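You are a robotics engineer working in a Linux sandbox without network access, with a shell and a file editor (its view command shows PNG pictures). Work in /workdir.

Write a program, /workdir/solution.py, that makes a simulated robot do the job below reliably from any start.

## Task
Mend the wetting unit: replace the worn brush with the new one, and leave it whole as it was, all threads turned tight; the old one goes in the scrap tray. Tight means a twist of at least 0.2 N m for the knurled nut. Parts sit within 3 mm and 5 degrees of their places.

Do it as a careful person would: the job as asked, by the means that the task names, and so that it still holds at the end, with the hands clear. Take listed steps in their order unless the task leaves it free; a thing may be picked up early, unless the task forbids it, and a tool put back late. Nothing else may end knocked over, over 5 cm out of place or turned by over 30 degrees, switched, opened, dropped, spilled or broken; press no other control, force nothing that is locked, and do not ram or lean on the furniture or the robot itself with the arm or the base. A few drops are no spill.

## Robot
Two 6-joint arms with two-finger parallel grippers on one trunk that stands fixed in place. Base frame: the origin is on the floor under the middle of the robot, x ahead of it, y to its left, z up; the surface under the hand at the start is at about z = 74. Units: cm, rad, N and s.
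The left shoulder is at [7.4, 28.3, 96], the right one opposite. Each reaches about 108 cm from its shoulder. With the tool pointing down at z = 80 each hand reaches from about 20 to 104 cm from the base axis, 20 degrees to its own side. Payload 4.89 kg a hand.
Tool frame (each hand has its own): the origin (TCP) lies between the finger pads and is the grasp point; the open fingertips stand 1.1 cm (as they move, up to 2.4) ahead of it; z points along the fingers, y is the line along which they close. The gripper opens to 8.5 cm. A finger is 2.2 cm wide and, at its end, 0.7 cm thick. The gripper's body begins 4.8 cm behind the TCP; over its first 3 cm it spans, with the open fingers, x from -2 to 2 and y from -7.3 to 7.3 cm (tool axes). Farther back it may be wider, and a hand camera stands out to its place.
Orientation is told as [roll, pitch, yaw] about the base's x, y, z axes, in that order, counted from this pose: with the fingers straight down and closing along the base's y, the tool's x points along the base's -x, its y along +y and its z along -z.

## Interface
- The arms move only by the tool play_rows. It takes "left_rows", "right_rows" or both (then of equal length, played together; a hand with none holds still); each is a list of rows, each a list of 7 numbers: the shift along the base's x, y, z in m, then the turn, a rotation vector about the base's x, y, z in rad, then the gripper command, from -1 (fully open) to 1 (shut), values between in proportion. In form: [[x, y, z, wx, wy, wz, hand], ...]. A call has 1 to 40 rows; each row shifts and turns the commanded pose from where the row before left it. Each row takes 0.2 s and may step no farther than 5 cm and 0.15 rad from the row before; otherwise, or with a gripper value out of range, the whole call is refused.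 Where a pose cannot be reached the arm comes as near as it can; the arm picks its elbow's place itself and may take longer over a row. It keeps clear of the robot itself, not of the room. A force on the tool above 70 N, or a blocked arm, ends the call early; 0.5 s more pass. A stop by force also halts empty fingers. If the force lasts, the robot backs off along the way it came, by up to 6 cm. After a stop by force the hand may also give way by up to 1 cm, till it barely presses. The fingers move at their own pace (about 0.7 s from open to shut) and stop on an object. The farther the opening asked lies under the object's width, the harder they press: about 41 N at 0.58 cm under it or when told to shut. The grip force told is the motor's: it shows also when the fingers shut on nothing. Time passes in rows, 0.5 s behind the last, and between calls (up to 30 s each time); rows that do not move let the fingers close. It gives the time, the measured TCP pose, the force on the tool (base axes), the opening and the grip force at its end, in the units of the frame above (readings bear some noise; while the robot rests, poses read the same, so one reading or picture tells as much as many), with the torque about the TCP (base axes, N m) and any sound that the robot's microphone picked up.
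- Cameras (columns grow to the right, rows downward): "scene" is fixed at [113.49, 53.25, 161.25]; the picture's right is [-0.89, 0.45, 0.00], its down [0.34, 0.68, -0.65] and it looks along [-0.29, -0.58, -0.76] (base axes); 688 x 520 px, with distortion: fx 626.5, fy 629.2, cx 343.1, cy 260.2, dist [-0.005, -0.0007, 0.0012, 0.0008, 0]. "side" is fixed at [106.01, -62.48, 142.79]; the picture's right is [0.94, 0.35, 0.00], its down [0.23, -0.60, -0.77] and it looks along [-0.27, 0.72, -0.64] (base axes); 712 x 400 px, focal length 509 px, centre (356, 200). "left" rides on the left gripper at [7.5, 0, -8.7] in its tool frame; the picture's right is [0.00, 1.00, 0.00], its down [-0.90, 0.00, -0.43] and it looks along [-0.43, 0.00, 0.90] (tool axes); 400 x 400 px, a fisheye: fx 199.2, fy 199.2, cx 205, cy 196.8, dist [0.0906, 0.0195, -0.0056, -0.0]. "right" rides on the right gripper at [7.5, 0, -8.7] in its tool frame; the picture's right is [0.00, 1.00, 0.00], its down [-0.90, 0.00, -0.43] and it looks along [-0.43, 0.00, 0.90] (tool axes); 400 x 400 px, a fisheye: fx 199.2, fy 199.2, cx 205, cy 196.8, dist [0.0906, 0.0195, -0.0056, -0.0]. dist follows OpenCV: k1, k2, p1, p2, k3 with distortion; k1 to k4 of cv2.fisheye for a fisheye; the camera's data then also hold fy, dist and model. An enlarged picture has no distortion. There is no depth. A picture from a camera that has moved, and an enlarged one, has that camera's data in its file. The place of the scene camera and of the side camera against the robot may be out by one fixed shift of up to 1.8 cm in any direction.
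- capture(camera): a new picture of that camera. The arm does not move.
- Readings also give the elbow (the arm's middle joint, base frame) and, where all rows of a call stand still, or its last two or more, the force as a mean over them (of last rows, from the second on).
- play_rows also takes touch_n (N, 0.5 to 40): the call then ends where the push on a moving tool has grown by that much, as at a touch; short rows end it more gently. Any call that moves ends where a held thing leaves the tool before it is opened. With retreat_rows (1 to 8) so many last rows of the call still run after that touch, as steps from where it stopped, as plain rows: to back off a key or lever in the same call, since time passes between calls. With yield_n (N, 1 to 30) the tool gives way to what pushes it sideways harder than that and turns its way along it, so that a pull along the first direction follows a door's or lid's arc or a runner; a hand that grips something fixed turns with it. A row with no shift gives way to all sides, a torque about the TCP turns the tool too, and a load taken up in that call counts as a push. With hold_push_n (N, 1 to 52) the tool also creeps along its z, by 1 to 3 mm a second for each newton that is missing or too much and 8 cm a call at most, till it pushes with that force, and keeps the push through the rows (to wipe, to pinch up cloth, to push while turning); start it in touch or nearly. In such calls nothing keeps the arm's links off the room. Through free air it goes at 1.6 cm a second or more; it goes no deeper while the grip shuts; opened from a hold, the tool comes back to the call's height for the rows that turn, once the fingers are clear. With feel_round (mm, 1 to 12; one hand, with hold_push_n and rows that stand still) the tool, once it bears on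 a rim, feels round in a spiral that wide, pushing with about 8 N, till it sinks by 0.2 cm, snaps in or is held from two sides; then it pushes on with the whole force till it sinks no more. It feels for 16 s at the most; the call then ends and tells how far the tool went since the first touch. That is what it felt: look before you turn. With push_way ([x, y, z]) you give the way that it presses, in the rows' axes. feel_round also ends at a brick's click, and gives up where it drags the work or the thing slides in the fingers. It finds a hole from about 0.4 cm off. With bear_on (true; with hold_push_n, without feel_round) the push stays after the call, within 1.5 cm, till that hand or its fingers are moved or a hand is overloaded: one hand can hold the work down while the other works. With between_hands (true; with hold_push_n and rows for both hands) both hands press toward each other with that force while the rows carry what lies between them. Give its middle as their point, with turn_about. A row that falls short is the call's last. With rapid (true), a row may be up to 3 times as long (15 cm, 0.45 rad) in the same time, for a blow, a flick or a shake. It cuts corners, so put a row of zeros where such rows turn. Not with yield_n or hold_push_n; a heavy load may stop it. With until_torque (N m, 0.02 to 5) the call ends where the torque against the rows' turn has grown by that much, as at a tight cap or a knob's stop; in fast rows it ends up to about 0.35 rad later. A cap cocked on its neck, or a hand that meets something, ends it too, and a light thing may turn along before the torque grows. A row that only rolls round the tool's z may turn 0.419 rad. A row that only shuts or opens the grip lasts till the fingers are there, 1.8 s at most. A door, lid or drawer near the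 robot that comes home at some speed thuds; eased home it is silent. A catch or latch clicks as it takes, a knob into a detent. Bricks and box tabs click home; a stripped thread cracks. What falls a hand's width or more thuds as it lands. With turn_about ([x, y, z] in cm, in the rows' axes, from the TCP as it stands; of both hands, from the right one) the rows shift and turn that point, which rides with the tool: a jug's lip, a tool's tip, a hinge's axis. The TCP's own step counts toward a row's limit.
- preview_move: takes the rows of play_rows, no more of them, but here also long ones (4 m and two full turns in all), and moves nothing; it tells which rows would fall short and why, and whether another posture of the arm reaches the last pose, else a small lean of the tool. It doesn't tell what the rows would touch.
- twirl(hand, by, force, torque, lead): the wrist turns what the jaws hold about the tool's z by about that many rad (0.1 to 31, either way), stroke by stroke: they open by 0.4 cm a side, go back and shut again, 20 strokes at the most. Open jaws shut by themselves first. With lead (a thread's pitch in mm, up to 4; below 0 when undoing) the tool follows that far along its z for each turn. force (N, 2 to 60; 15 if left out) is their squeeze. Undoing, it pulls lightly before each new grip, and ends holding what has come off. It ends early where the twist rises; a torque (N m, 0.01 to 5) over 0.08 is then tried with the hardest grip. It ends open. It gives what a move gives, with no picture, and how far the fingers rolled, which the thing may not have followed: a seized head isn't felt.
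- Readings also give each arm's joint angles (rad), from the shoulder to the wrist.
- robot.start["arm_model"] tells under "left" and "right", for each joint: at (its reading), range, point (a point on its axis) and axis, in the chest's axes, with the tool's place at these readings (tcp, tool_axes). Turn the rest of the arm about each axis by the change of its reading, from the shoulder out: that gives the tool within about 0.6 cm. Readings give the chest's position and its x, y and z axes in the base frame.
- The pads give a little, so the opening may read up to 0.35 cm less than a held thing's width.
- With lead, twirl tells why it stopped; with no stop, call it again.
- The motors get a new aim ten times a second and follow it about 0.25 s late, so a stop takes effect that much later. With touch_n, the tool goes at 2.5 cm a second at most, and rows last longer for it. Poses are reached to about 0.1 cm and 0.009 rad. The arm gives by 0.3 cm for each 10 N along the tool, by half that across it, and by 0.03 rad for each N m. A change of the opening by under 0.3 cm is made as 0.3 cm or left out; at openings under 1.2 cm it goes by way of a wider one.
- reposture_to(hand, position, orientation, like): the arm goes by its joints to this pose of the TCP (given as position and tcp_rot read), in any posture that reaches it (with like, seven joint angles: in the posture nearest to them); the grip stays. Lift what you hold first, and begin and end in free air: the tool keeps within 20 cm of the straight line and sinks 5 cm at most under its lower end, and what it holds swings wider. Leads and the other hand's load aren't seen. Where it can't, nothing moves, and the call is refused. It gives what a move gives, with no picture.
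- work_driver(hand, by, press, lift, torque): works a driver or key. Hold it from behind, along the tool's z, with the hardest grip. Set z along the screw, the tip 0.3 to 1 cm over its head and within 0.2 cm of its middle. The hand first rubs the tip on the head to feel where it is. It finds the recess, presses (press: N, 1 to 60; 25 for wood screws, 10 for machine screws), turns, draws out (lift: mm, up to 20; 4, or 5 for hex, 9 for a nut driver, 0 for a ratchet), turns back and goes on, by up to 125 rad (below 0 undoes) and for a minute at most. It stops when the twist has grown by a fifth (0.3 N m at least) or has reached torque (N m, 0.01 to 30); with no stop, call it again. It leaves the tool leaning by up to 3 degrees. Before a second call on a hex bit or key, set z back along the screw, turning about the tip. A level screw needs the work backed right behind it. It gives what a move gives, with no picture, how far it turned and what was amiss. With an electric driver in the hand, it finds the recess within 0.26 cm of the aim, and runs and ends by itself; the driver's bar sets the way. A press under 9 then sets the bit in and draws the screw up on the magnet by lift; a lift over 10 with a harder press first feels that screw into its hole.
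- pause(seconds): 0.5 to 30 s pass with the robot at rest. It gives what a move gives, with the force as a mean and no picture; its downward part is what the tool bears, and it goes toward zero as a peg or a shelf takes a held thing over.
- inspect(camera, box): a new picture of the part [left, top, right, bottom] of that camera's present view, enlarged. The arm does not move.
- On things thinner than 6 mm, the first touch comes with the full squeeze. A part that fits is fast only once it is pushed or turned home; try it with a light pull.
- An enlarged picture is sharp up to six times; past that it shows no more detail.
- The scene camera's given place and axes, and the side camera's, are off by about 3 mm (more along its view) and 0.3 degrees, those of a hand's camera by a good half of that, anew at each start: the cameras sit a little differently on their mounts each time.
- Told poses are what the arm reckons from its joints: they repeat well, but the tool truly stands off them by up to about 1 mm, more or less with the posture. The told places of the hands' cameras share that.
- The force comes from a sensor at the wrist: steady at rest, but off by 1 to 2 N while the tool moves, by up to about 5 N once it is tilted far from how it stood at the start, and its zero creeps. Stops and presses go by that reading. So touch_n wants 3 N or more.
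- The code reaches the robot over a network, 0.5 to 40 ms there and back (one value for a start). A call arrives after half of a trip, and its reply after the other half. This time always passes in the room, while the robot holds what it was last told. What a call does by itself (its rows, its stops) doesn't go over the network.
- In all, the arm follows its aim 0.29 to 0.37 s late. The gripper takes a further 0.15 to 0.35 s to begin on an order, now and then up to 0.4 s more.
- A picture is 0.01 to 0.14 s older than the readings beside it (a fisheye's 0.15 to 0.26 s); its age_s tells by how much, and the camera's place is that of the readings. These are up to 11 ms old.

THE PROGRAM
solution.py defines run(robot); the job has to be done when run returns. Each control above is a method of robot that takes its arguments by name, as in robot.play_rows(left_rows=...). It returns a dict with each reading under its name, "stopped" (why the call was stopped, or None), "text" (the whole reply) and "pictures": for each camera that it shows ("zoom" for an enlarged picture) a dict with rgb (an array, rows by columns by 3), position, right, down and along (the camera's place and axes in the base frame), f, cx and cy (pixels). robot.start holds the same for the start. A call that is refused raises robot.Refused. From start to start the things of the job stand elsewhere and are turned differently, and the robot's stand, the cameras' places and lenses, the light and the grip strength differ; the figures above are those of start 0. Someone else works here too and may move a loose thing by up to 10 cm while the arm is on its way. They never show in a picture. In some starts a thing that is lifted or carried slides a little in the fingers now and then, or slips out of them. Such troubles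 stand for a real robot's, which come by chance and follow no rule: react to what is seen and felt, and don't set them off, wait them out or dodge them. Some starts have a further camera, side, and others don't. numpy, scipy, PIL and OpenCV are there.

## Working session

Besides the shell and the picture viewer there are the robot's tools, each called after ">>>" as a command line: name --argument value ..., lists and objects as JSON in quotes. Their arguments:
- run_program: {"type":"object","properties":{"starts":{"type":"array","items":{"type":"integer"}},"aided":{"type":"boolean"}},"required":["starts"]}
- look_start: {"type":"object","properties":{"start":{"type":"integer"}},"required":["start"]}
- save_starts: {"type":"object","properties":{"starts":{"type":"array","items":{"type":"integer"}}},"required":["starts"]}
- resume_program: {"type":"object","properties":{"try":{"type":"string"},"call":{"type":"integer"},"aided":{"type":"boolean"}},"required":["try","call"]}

Start 0 reads:
time: 0.0
left_position: [71.81, 35.09, 101.24]
left_tcp_rot: [0.0, -0.002, 0.0]
left_ft_force: [0.0, 0.0, 0.0]
left_moment: [0.0, 0.0, 0.0]
left_grip_width: 8.53
left_grip_force: 0.0
left_joint angles: [-0.099, 0.405, 0.0, 1.414, 1.82, 1.571, -0.098]
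left_elbow: [22.7, 43.02, 135.1]
right_position: [55.65, -22.21, 104.06]
right_tcp_rot: [0.0, 0.0, 0.0]
right_ft_force: [0.0, 0.0, 0.0]
right_moment: [0.0, 0.0, 0.0]
right_grip_width: 8.53
right_grip_force: 0.0
right_joint angles: [0.126, 0.091, 0.0, 1.74, 1.831, 1.571, 0.126]
right_elbow: [9.7, -40.8, 138.3]
chest position: [-0.02, 0.0, 96.01]
chest axes: [[1.0, 0.0, 0.0], [0.0, 1.0, 0.0], [0.0, 0.0, 1.0]]
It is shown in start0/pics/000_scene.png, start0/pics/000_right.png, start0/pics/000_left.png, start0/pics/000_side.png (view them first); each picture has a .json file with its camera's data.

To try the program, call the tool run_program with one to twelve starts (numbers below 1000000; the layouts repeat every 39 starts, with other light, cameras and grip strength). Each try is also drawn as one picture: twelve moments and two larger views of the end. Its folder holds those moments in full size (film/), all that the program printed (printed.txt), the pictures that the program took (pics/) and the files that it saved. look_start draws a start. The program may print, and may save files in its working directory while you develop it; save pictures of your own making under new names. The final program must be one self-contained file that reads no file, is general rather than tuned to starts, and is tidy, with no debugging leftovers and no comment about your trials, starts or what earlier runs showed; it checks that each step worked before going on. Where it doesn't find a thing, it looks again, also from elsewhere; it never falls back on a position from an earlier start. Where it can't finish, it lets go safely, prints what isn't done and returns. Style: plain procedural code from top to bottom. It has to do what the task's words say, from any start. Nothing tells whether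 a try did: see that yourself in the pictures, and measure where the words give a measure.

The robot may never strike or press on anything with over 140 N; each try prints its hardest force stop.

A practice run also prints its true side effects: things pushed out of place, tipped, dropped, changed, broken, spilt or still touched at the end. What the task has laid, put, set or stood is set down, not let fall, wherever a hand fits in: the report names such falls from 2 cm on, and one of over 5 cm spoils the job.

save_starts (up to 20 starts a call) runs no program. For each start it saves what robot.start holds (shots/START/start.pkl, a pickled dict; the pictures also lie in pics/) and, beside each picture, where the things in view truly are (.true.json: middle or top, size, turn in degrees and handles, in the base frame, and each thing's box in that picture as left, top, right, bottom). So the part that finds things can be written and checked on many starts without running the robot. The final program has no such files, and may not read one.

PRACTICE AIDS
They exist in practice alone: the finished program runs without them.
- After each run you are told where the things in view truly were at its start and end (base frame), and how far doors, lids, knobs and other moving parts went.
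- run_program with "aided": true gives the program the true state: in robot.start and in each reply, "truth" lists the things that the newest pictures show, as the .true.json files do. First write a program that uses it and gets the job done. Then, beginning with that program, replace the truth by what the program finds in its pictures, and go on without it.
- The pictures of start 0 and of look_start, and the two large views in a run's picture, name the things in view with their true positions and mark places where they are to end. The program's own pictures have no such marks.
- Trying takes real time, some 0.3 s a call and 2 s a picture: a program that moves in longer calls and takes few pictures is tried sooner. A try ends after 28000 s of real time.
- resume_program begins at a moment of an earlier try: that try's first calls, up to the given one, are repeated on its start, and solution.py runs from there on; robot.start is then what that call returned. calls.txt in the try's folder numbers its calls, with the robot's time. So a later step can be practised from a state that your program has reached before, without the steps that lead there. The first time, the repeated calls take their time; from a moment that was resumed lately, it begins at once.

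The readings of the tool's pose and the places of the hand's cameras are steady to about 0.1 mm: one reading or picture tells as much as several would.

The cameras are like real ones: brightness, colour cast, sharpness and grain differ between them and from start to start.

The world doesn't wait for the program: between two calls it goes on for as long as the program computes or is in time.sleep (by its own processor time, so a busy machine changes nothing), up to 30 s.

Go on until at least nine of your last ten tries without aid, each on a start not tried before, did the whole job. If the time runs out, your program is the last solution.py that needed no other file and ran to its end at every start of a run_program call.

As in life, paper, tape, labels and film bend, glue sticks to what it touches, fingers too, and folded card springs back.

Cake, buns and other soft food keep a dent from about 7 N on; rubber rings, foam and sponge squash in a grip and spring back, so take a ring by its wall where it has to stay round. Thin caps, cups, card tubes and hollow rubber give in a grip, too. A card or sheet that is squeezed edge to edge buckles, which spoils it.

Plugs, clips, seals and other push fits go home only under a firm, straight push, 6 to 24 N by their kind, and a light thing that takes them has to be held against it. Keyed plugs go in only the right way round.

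```bash
cd /workdir; ls -laR . | head -50; cat start0/pics/*.json
```

```text
.:
total 16
drwxr-xr-x  4 agent agent 4096 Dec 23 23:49 .
drwxr-xr-x 22 root  root  4096 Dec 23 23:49 ..
drwxr-xr-x  2 agent agent 4096 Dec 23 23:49 pics
drwxr-xr-x  3 agent agent 4096 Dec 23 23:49 start0

./pics:
total 8
drwxr-xr-x 2 agent agent 4096 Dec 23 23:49 .
drwxr-xr-x 4 agent agent 4096 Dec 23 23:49 ..

./start0:
total 12
drwxr-xr-x 3 agent agent 4096 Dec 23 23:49 .
drwxr-xr-x 4 agent agent 4096 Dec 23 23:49 ..
drwxr-xr-x 2 agent agent 4096 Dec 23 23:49 pics

./start0/pics:
total 1404
drwxr-xr-x 2 agent agent   4096 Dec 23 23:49 .
drwxr-xr-x 3 agent agent   4096 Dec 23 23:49 ..
-rw-r--r-- 1 agent agent    263 Jan  1  1970 000_left.json
-rw-r--r-- 1 agent agent 244064 Jan  1  1970 000_left.png
-rw-r--r-- 1 agent agent    267 Jan  1  1970 000_right.json
-rw-r--r-- 1 agent agent 232739 Jan  1  1970 000_right.png
-rw-r--r-- 1 agent agent    273 Jan  1  1970 000_scene.json
-rw-r--r-- 1 agent agent 532298 Jan  1  1970 000_scene.png
-rw-r--r-- 1 agent agent    196 Jan  1  1970 000_side.json
-rw-r--r-- 1 agent agent 397826 Jan  1  1970 000_side.png
{"position": [64.35, 35.06, 109.94], "right": [-0.0004, 1.0, 0.001], "down": [0.9018, -0.0, 0.4322], "along": [0.4322, 0.001, -0.9018], "f": 199.2, "cx": 205.0, "cy": 196.8, "fy": 199.2, "dist": [0.0906, 0.0195, -0.0056, -0.0], "model": "fisheye", "age_s": 0.224}{"position": [48.2, -22.31, 112.81], "right": [0.0002, 1.0, 0.0012], "down": [0.9027, -0.0007, 0.4304], "along": [0.4304, 0.0011, -0.9027], "f": 199.2, "cx": 205.0, "cy": 196.8, "fy": 199.2, "dist": [0.0906, 0.0195, -0.0056, -0.0], "model": "fisheye", "age_s": 0.217}{"position": [113.49, 53.25, 161.25], "right": [-0.8917, 0.4526, 0.0], "down": [0.3432, 0.6762, -0.652], "along": [-0.295, -0.5814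, -0.7583], "f": 626.5, "cx": 343.1, "cy": 260.2, "fy": 629.2, "dist": [-0.005, -0.0007, 0.0012, 0.0008, 0], "model": "radial", "age_s": 0.045}{"position": [106.01, -62.48, 142.79], "right": [0.9357, 0.3528, 0.0], "down": [0.225, -0.5966, -0.7704], "along": [-0.2718, 0.7208, -0.6376], "f": 509.3, "cx": 356.0, "cy": 200.0, "age_s": 0.036}
```

View /workdir/start0/pics/000_scene.png

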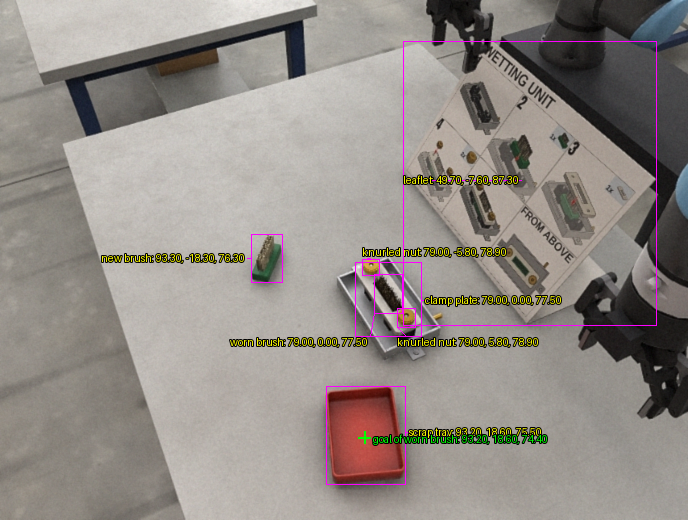

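View /workdir/start0/pics/000_right.png

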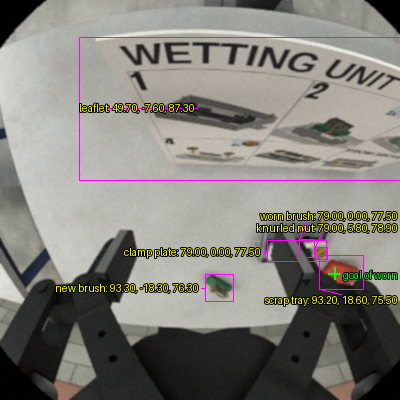

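View /workdir/start0/pics/000_left.png

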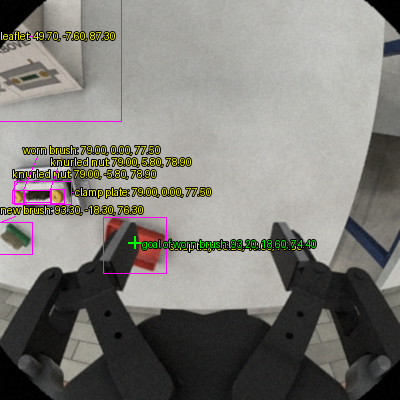

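View /workdir/start0/pics/000_side.png

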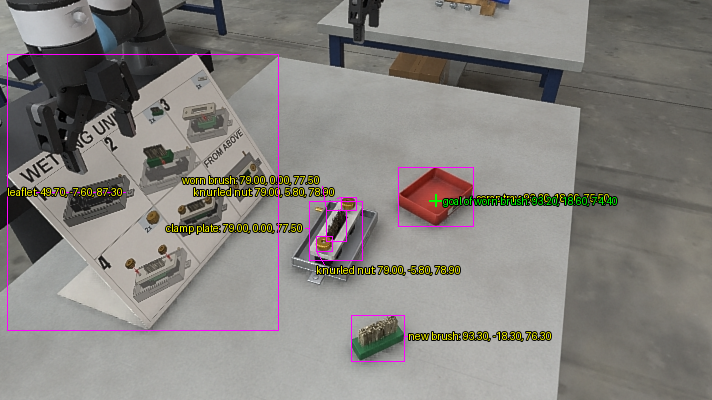

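>>> save_starts --starts '[0,1,2,3,4,5,6,7,8,9,10,11,12,13,14,15,16,17,18,19]'

```text
shots/0: start.pkl, pics/000_scene.true.json, pics/000_right.true.json, pics/000_left.true.json, pics/000_side.true.json
shots/1: start.pkl, pics/000_scene.true.json, pics/000_right.true.json, pics/000_left.true.json, pics/000_side.true.json
shots/2: start.pkl, pics/000_scene.true.json, pics/000_right.true.json, pics/000_left.true.json, pics/000_side.true.json
shots/3: start.pkl, pics/000_scene.true.json, pics/000_right.true.json, pics/000_left.true.json, pics/000_side.true.json
shots/4: start.pkl, pics/000_scene.true.json, pics/000_right.true.json, pics/000_left.true.json, pics/000_side.true.json
shots/5: start.pkl, pics/000_scene.true.json, pics/000_right.true.json, pics/000_left.true.json, pics/000_side.true.json
shots/6: start.pkl, pics/000_scene.true.json, pics/000_right.true.json, pics/000_left.true.json, pics/000_side.true.json
shots/7: start.pkl, pics/000_scene.true.json, pics/000_right.true.json, pics/000_left.true.json, pics/000_side.true.json
shots/8: start.pkl, pics/000_scene.true.json, pics/000_right.true.json, pics/000_left.true.json, pics/000_side.true.json
shots/9: start.pkl, pics/000_scene.true.json, pics/000_right.true.json, pics/000_left.true.json, pics/000_side.true.json
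shots/10: start.pkl, pics/000_scene.true.json, pics/000_right.true.json, pics/000_left.true.json, pics/000_side.true.json
shots/11: start.pkl, pics/000_scene.true.json, pics/000_right.true.json, pics/000_left.true.json, pics/000_side.true.json
shots/12: start.pkl, pics/000_scene.true.json, pics/000_right.true.json, pics/000_left.true.json, pics/000_side.true.json
shots/13: start.pkl, pics/000_scene.true.json, pics/000_right.true.json, pics/000_left.true.json, pics/000_side.true.json
shots/14: start.pkl, pics/000_scene.true.json, pics/000_right.true.json, pics/000_left.true.json, pics/000_side.true.json
shots/15: start.pkl, pics/000_scene.true.json, pics/000_right.true.json, pics/000_left.true.json, pics/000_side.true.json
shots/16: start.pkl, pics/000_scene.true.json, pics/000_right.true.json, pics/000_left.true.json, pics/000_side.true.json
shots/17: start.pkl, pics/000_scene.true.json, pics/000_right.true.json, pics/000_left.true.json, pics/000_side.true.json
shots/18: start.pkl, pics/000_scene.true.json, pics/000_right.true.json, pics/000_left.true.json, pics/000_side.true.json
shots/19: start.pkl, pics/000_scene.true.json, pics/000_right.true.json, pics/000_left.true.json, pics/000_side.true.json
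```

```bash
cd /workdir; cat > solution.py <<'EOF'
import numpy as np
from PIL import Image
def run(robot):
    s = robot.start
    print({k:v for k,v in s.items() if k not in ('pictures',)})
    r = robot.inspect(camera='scene', box=[400,35,660,330]); print(r['text']); print({k:v for k,v in r['pictures']['zoom'].items() if k!='rgb'}, r['pictures']['zoom']['rgb'].shape)
    r = robot.inspect(camera='side', box=[0,50,290,335])
    r = robot.inspect(camera='side', box=[120,90,250,220])
    r = robot.inspect(camera='side', box=[90,190,230,320])
    r = robot.inspect(camera='side', box=[280,185,390,295])
    r = robot.inspect(camera='side', box=[335,295,420,380])
    r = robot.inspect(camera='scene', box=[330,250,450,370])
    r = robot.inspect(camera='scene', box=[225,220,305,300])
    print(r['text']); print({k:v for k,v in r['pictures']['zoom'].items() if k!='rgb'}, r['pictures']['zoom']['rgb'].shape)
EOF
nproc; free -g; python3 -c "import cv2, scipy, numpy; print(cv2.__version__, scipy.__version__, numpy.__version__)"; pip list 2>/dev/null
```

```text
2
               total        used        free      shared  buff/cache   available
Mem:               3           0           3           0           0           3
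Swap:              0           0           0
4.12.0 1.16.1 2.3.5
```

>>> run_program --starts '[0]' --aided true

```text
start 0: the program ran to its end; ended at 0 s after 8 calls; force stops 0; side effects: none; picture: runs/002_start0/film.png
truly, at the start (base frame, cm): new brush middle [93.3, -18.3, 76.3], turned 49.0 degrees; clamp plate middle [79.0, 0.0, 77.5], turned 90.0 degrees; knurled nut middle [79.0, -5.8, 78.9], turned 90.0 degrees; knurled nut middle [79.0, 5.8, 78.9], turned 90.0 degrees; worn brush middle [79.0, 0.0, 77.5], turned 90.0 degrees; scrap tray top [93.2, 18.6, 74.4], turned 69.0 degrees; leaflet middle [49.7, -7.6, 87.3], turned 89.0 degrees; scrap tray middle [93.2, 18.6, 75.5], turned 69.0 degrees
truly, at the end (base frame, cm): new brush middle [93.3, -18.3, 76.3], turned 49.0 degrees; clamp plate middle [79.0, 0.0, 77.5], turned 90.0 degrees; knurled nut middle [79.0, -5.8, 78.9], turned 90.0 degrees; knurled nut middle [79.0, 5.8, 78.9], turned 90.0 degrees; worn brush middle [79.0, 0.0, 77.5], turned 90.0 degrees; scrap tray top [93.2, 18.6, 74.4], turned 69.0 degrees; leaflet middle [49.7, -7.6, 87.3], turned 89.0 degrees; scrap tray middle [93.2, 18.6, 75.5], turned 69.0 degrees
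 0.0, 77.5], 'size': [7.8, 3.0, 4.7], 'yaw': 90.0, 'tilt': 0, 'foot_top_z': [75.2, 79.9]}, {'name': 'scrap tray', 'top': [93.2, 18.6, 74.4], 'size': [12.4, 9.4], 'yaw': 69.0}, {'name': 'leaflet', 'centre': [49.7, -7.6, 87.3], 'size': [42.0, 19.3, 26.5], 'yaw': 89.0, 'tilt': 0, 'foot_top_z': [74.0, 100.5]}, {'name': 'scrap tray', 'centre': [93.2, 18.6, 75.5], 'size': [13.0, 10.0, 3.0], 'yaw': 69.0, 'tilt': 0, 'foot_top_z': [74.0, 77.0]}], 'arm_model': {'left': {'at': [-0.09913, 0.40527, 0.0, 1.41372, 1.82108, 1.5708, -0.09861], 'range': [[-2.96706, 2.96706], [-1.65806, 1.95477], [0.0, 0.0], [0.03491, 2.86234], [-1.15192, 4.76475], [-2.96706, 2.96706], [-3.05433, 3.05433]], 'point': [[6.0, 42.0, 0.0], [7.37, 28.27, 0.0], [7.37, 28.27, 0.0], [22.74, 42.96, 39.06], [60.55, 46.72, 29.43], [61.81, 34.09, 29.43], [71.78, 35.08, 19.45]], 'axis': [[0.0, 0.0, -1.0], [-0.099, 0.9951, 0.0], [0.0, 0.0, 0.0], [-0.099, 0.9951, 0.0], [0.099, -0.9951, 0.0], [0.9951, 0.099, 0.0021], [-0.0021, -0.0003, 1.0]], 'slides': [False, False, False, False, False, False, False], 'tcp': [71.81, 35.08, 5.25], 'tool_axes': [[-1.0, -0.0006, -0.0021], [-0.0006, 1.0, 0.0003], [0.0021, 0.0003, -1.0]]}, 'right': {'at': [0.12531, 0.09023, 0.0, 1.73992, 1.83033, 1.57045, 0.12497], 'range': [[-2.96706, 2.96706], [-1.65806, 1.95477], [0.0, 0.0], [0.03491, 2.86234], [-1.15192, 4.76475], [-2.96706, 2.96706], [-3.05433, 3.05433]], 'point': [[6.0, -42.0, 0.0], [4.28, -28.31, 0.0], [4.28, -28.31, 0.0], [9.72, -40.83, 42.33], [47.31, -36.09, 32.27], [45.72, -23.49, 32.27], [55.64, -22.24, 22.27]], 'axis': [[0.0, 0.0, 1.0], [-0.125, 0.9922, 0.0], [0.0, 0.0, 0.0], [-0.125, 0.9922, 0.0], [0.125, -0.9922, 0.0], [-0.9922, -0.125, 0.0], [0.0, 0.0003, -1.0]], 'slides': [False, False, False, False, False, False, False], 'tcp':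 [55.64, -22.23, 8.07], 'tool_axes': [[-1.0, -0.0003, 0.0], [-0.0003, 1.0, 0.0003], [0.0, 0.0003, -1.0]]}}}
1.75 times; it has an f, cx and cy of its own
{'position': array([113.49,  53.25, 161.25]), 'right': array([-0.8917,  0.4526,  0.    ]), 'down': array([ 0.3432,  0.6762, -0.652 ]), 'along': array([-0.295 , -0.5814, -0.7583]), 'f': 1098.1, 'cx': 78.0, 'cy': 394.2, 'age_s': 0.029} (516, 688, 3)
6.47 times; it has an f, cx and cy of its own
{'position': array([113.49,  53.25, 161.25]), 'right': array([-0.8917,  0.4526,  0.    ]), 'down': array([ 0.3432,  0.6762, -0.652 ]), 'along': array([-0.295 , -0.5814, -0.7583]), 'f': 4053.9, 'cx': 849.5, 'cy': 259.5, 'age_s': 0.046} (516, 688, 3)
```

```bash
cd /workdir; cat shots/0/pics/000_scene.true.json; echo; cat shots/1/pics/000_scene.true.json; ls shots/1/pics
```

```text
{"time_s": 0.0, "things": [{"name": "new brush", "centre": [93.3, -18.3, 76.3], "size": [7.8, 3.0, 4.7], "yaw": 49.0, "tilt": 0, "foot_top_z": [74.0, 78.7], "box": [251, 234, 282, 282]}, {"name": "clamp plate", "centre": [79.0, 0.0, 77.5], "size": [14.4, 4.8, 1.0], "yaw": 90.0, "tilt": 0, "foot_top_z": [77.0, 78.0], "box": [355, 262, 421, 336]}, {"name": "knurled nut", "centre": [79.0, -5.8, 78.9], "size": [2.7, 2.7, 1.7], "yaw": 90.0, "tilt": 0, "foot_top_z": [78.0, 79.7], "box": [362, 259, 379, 275]}, {"name": "knurled nut", "centre": [79.0, 5.8, 78.9], "size": [2.7, 2.7, 1.7], "yaw": 90.0, "tilt": 0, "foot_top_z": [78.0, 79.7], "box": [397, 308, 415, 327]}, {"name": "worn brush", "centre": [79.0, 0.0, 77.5], "size": [7.8, 3.0, 4.7], "yaw": 90.0, "tilt": 0, "foot_top_z": [75.2, 79.9], "box": [374, 274, 402, 313]}, {"name": "scrap tray", "top": [93.2, 18.6, 74.4], "size": [12.4, 9.4], "yaw": 69.0}, {"name": "leaflet", "centre": [49.7, -7.6, 87.3], "size":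 [42.0, 19.3, 26.5], "yaw": 89.0, "tilt": 0, "foot_top_z": [74.0, 100.5], "box": [403, 41, 656, 325]}, {"name": "scrap tray", "centre": [93.2, 18.6, 75.5], "size": [13.0, 10.0, 3.0], "yaw": 69.0, "tilt": 0, "foot_top_z": [74.0, 77.0], "box": [326, 386, 405, 484]}]}
{"time_s": 0.0, "things": [{"name": "new brush", "centre": [92.0, -34.1, 76.3], "size": [7.8, 3.0, 4.7], "yaw": -102.0, "tilt": 0, "foot_top_z": [74.0, 78.7], "box": [284, 207, 301, 247]}, {"name": "clamp plate", "centre": [89.0, -15.0, 77.5], "size": [14.4, 4.8, 1.0], "yaw": 90.0, "tilt": 0, "foot_top_z": [77.0, 78.0], "box": [312, 255, 359, 320]}, {"name": "knurled nut", "centre": [89.0, -20.8, 78.9], "size": [2.7, 2.7, 1.7], "yaw": 90.0, "tilt": 0, "foot_top_z": [78.0, 79.7], "box": [317, 251, 332, 265]}, {"name": "knurled nut", "centre": [89.0, -9.2, 78.9], "size": [2.7, 2.7, 1.7], "yaw": 90.0, "tilt": 0, "foot_top_z": [78.0, 79.7], "box": [337, 297, 353, 312]}, {"name": "worn brush", "centre": [89.0, -15.0, 77.5], "size": [7.8, 3.0, 4.7], "yaw": 90.0, "tilt": 0, "foot_top_z": [75.2, 79.9], "box": [325, 265, 344, 299]}, {"name": "scrap tray", "top": [104.0, 2.1, 74.4], "size": [12.4, 9.4], "yaw": 95.0}, {"name": "leaflet", "centre": [66.6, -20.3, 87.3], "size": [42.0, 19.3, 26.5], "yaw": 101.0, "tilt": 0, "foot_top_z": [74.0, 100.5], "box": [338, 80, 562, 344]}]}000_left.json
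000_left.png
000_left.true.json
000_right.json
000_right.png
000_right.true.json
000_scene.json
000_scene.png
000_scene.true.json
000_side.json
000_side.png
000_side.true.json
```

```bash
cd /workdir; ls -R runs/002_start0; head -c 2500 runs/002_start0/printed.txt; cat runs/002_start0/calls.txt
```

```text
runs/002_start0:
calls.txt
film
film.png
pics
printed.txt
solution.py

runs/002_start0/film:
00_0s.png
01_0s.png
02_0s.png
03_0s.png
04_0s.png
05_0s.png
06_0s.png
07_0s.png
08_0s.png
09_0s.png
10_0s.png
11_0s.png

runs/002_start0/pics:
000_left.json
000_left.png
000_right.json
000_right.png
000_scene.json
000_scene.png
000_side.json
000_side.png
001_zoom.json
001_zoom.png
002_zoom.json
002_zoom.png
003_zoom.json
003_zoom.png
004_zoom.json
004_zoom.png
005_zoom.json
005_zoom.png
006_zoom.json
006_zoom.png
007_zoom.json
007_zoom.png
008_zoom.json
008_zoom.png
{'stopped': None, 'text': 'time: 0.0\nleft_position: [71.81, 35.09, 101.24]\nleft_tcp_rot: [0.0, -0.002, 0.0]\nleft_ft_force: [0.0, 0.0, 0.0]\nleft_moment: [0.0, 0.0, 0.0]\nleft_grip_width: 8.53\nleft_grip_force: 0.0\nleft_joint angles: [-0.099, 0.405, 0.0, 1.414, 1.82, 1.571, -0.098]\nleft_elbow: [22.7, 43.02, 135.1]\nright_position: [55.65, -22.21, 104.06]\nright_tcp_rot: [0.0, 0.0, 0.0]\nright_ft_force: [0.0, 0.0, 0.0]\nright_moment: [0.0, 0.0, 0.0]\nright_grip_width: 8.53\nright_grip_force: 0.0\nright_joint angles: [0.126, 0.091, 0.0, 1.74, 1.831, 1.571, 0.126]\nright_elbow: [9.7, -40.8, 138.3]\nchest position: [-0.02, 0.0, 96.01]\nchest axes: [[1.0, 0.0, 0.0], [0.0, 1.0, 0.0], [0.0, 0.0, 1.0]]', 'time': 0.0, 'left_position': [71.81, 35.09, 101.24], 'left_tcp_rot': [0.0, -0.002, 0.0], 'left_ft_force': [0.0, 0.0, 0.0], 'left_moment': [0.0, 0.0, 0.0], 'left_grip_width': 8.53, 'left_grip_force': 0.0, 'left_joint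 angles': [-0.099, 0.405, 0.0, 1.414, 1.82, 1.571, -0.098], 'left_elbow': [22.7, 43.02, 135.1], 'right_position': [55.65, -22.21, 104.06], 'right_tcp_rot': [0.0, 0.0, 0.0], 'right_ft_force': [0.0, 0.0, 0.0], 'right_moment': [0.0, 0.0, 0.0], 'right_grip_width': 8.53, 'right_grip_force': 0.0, 'right_joint angles': [0.126, 0.091, 0.0, 1.74, 1.831, 1.571, 0.126], 'right_elbow': [9.7, -40.8, 138.3], 'chest position': [-0.02, 0.0, 96.01], 'chest axes': [[1.0, 0.0, 0.0], [0.0, 1.0, 0.0], [0.0, 0.0, 1.0]], 'truth': [{'name': 'new brush', 'centre': [93.3, -18.3, 76.3], 'size': [7.8, 3.0, 4.7], 'yaw': 49.0, 'tilt': 0, 'foot_top_z': [74.0, 78.7]}, {'name': 'clamp plate', 'centre': [79.0, 0.0, 77.5], 'size': [14.4, 4.8, 1.0], 'yaw': 90.0, 'tilt': 0, 'foot_top_z': [77.0, 78.0]}, {'name': 'knurled nut', 'centre': [79.0, -5.8, 78.9], 'size': [2.7, 2.7, 1.7], 'yaw': 90.0, 'tilt': 0, 'foot_top_z': [78.0, 79.7]}, {'name': 'knurled nut', 'centre': [79.0, 5.8, 78.9], 'size': [2.7, 2.7, 1.7], 'yaw': 90.0, 'tilt': 0, 'foot_top_z': [78.0, 79.7]}, {'name': 'worn brush', 'centre': [79.0, 0.0, 77.5], 'size': [7.8, 3.0, 4.7], 'yaw': 90.0, 'tilt': 0, 'foot_top_z': [75.2, 79.9]}, {'name': 'scrap tray', 'top': [93.2, 18.6, 74.4], 'size': [12.4, 9.4], 'yaw': 69.0}, {'name': 'leaflet', 'centre': [49.7, -7.6, 87.3], 'size': [42.0, 19.3, 26.5], 'yaw': 89.0, 'tilt': 0, 'foot_top_z': [74.0, 100.5]}, {'name': 'scrap tray', 'centre': [93.2, 18.6, 75.5], 'size': [13.0, 10.0, 3.0], 'yaw': 69.0, 'tilt': 0, 'foot_top_z': [74.0, 77.0]}], 'arm_model': {'left': {'at': [-0.09913, 0.40527, 0.0,1 0.1 s inspect
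2 0.1 s inspect
3 0.1 s inspect
4 0.2 s inspect
5 0.2 s inspect
6 0.2 s inspect
7 0.3 s inspect
8 0.3 s inspect
```

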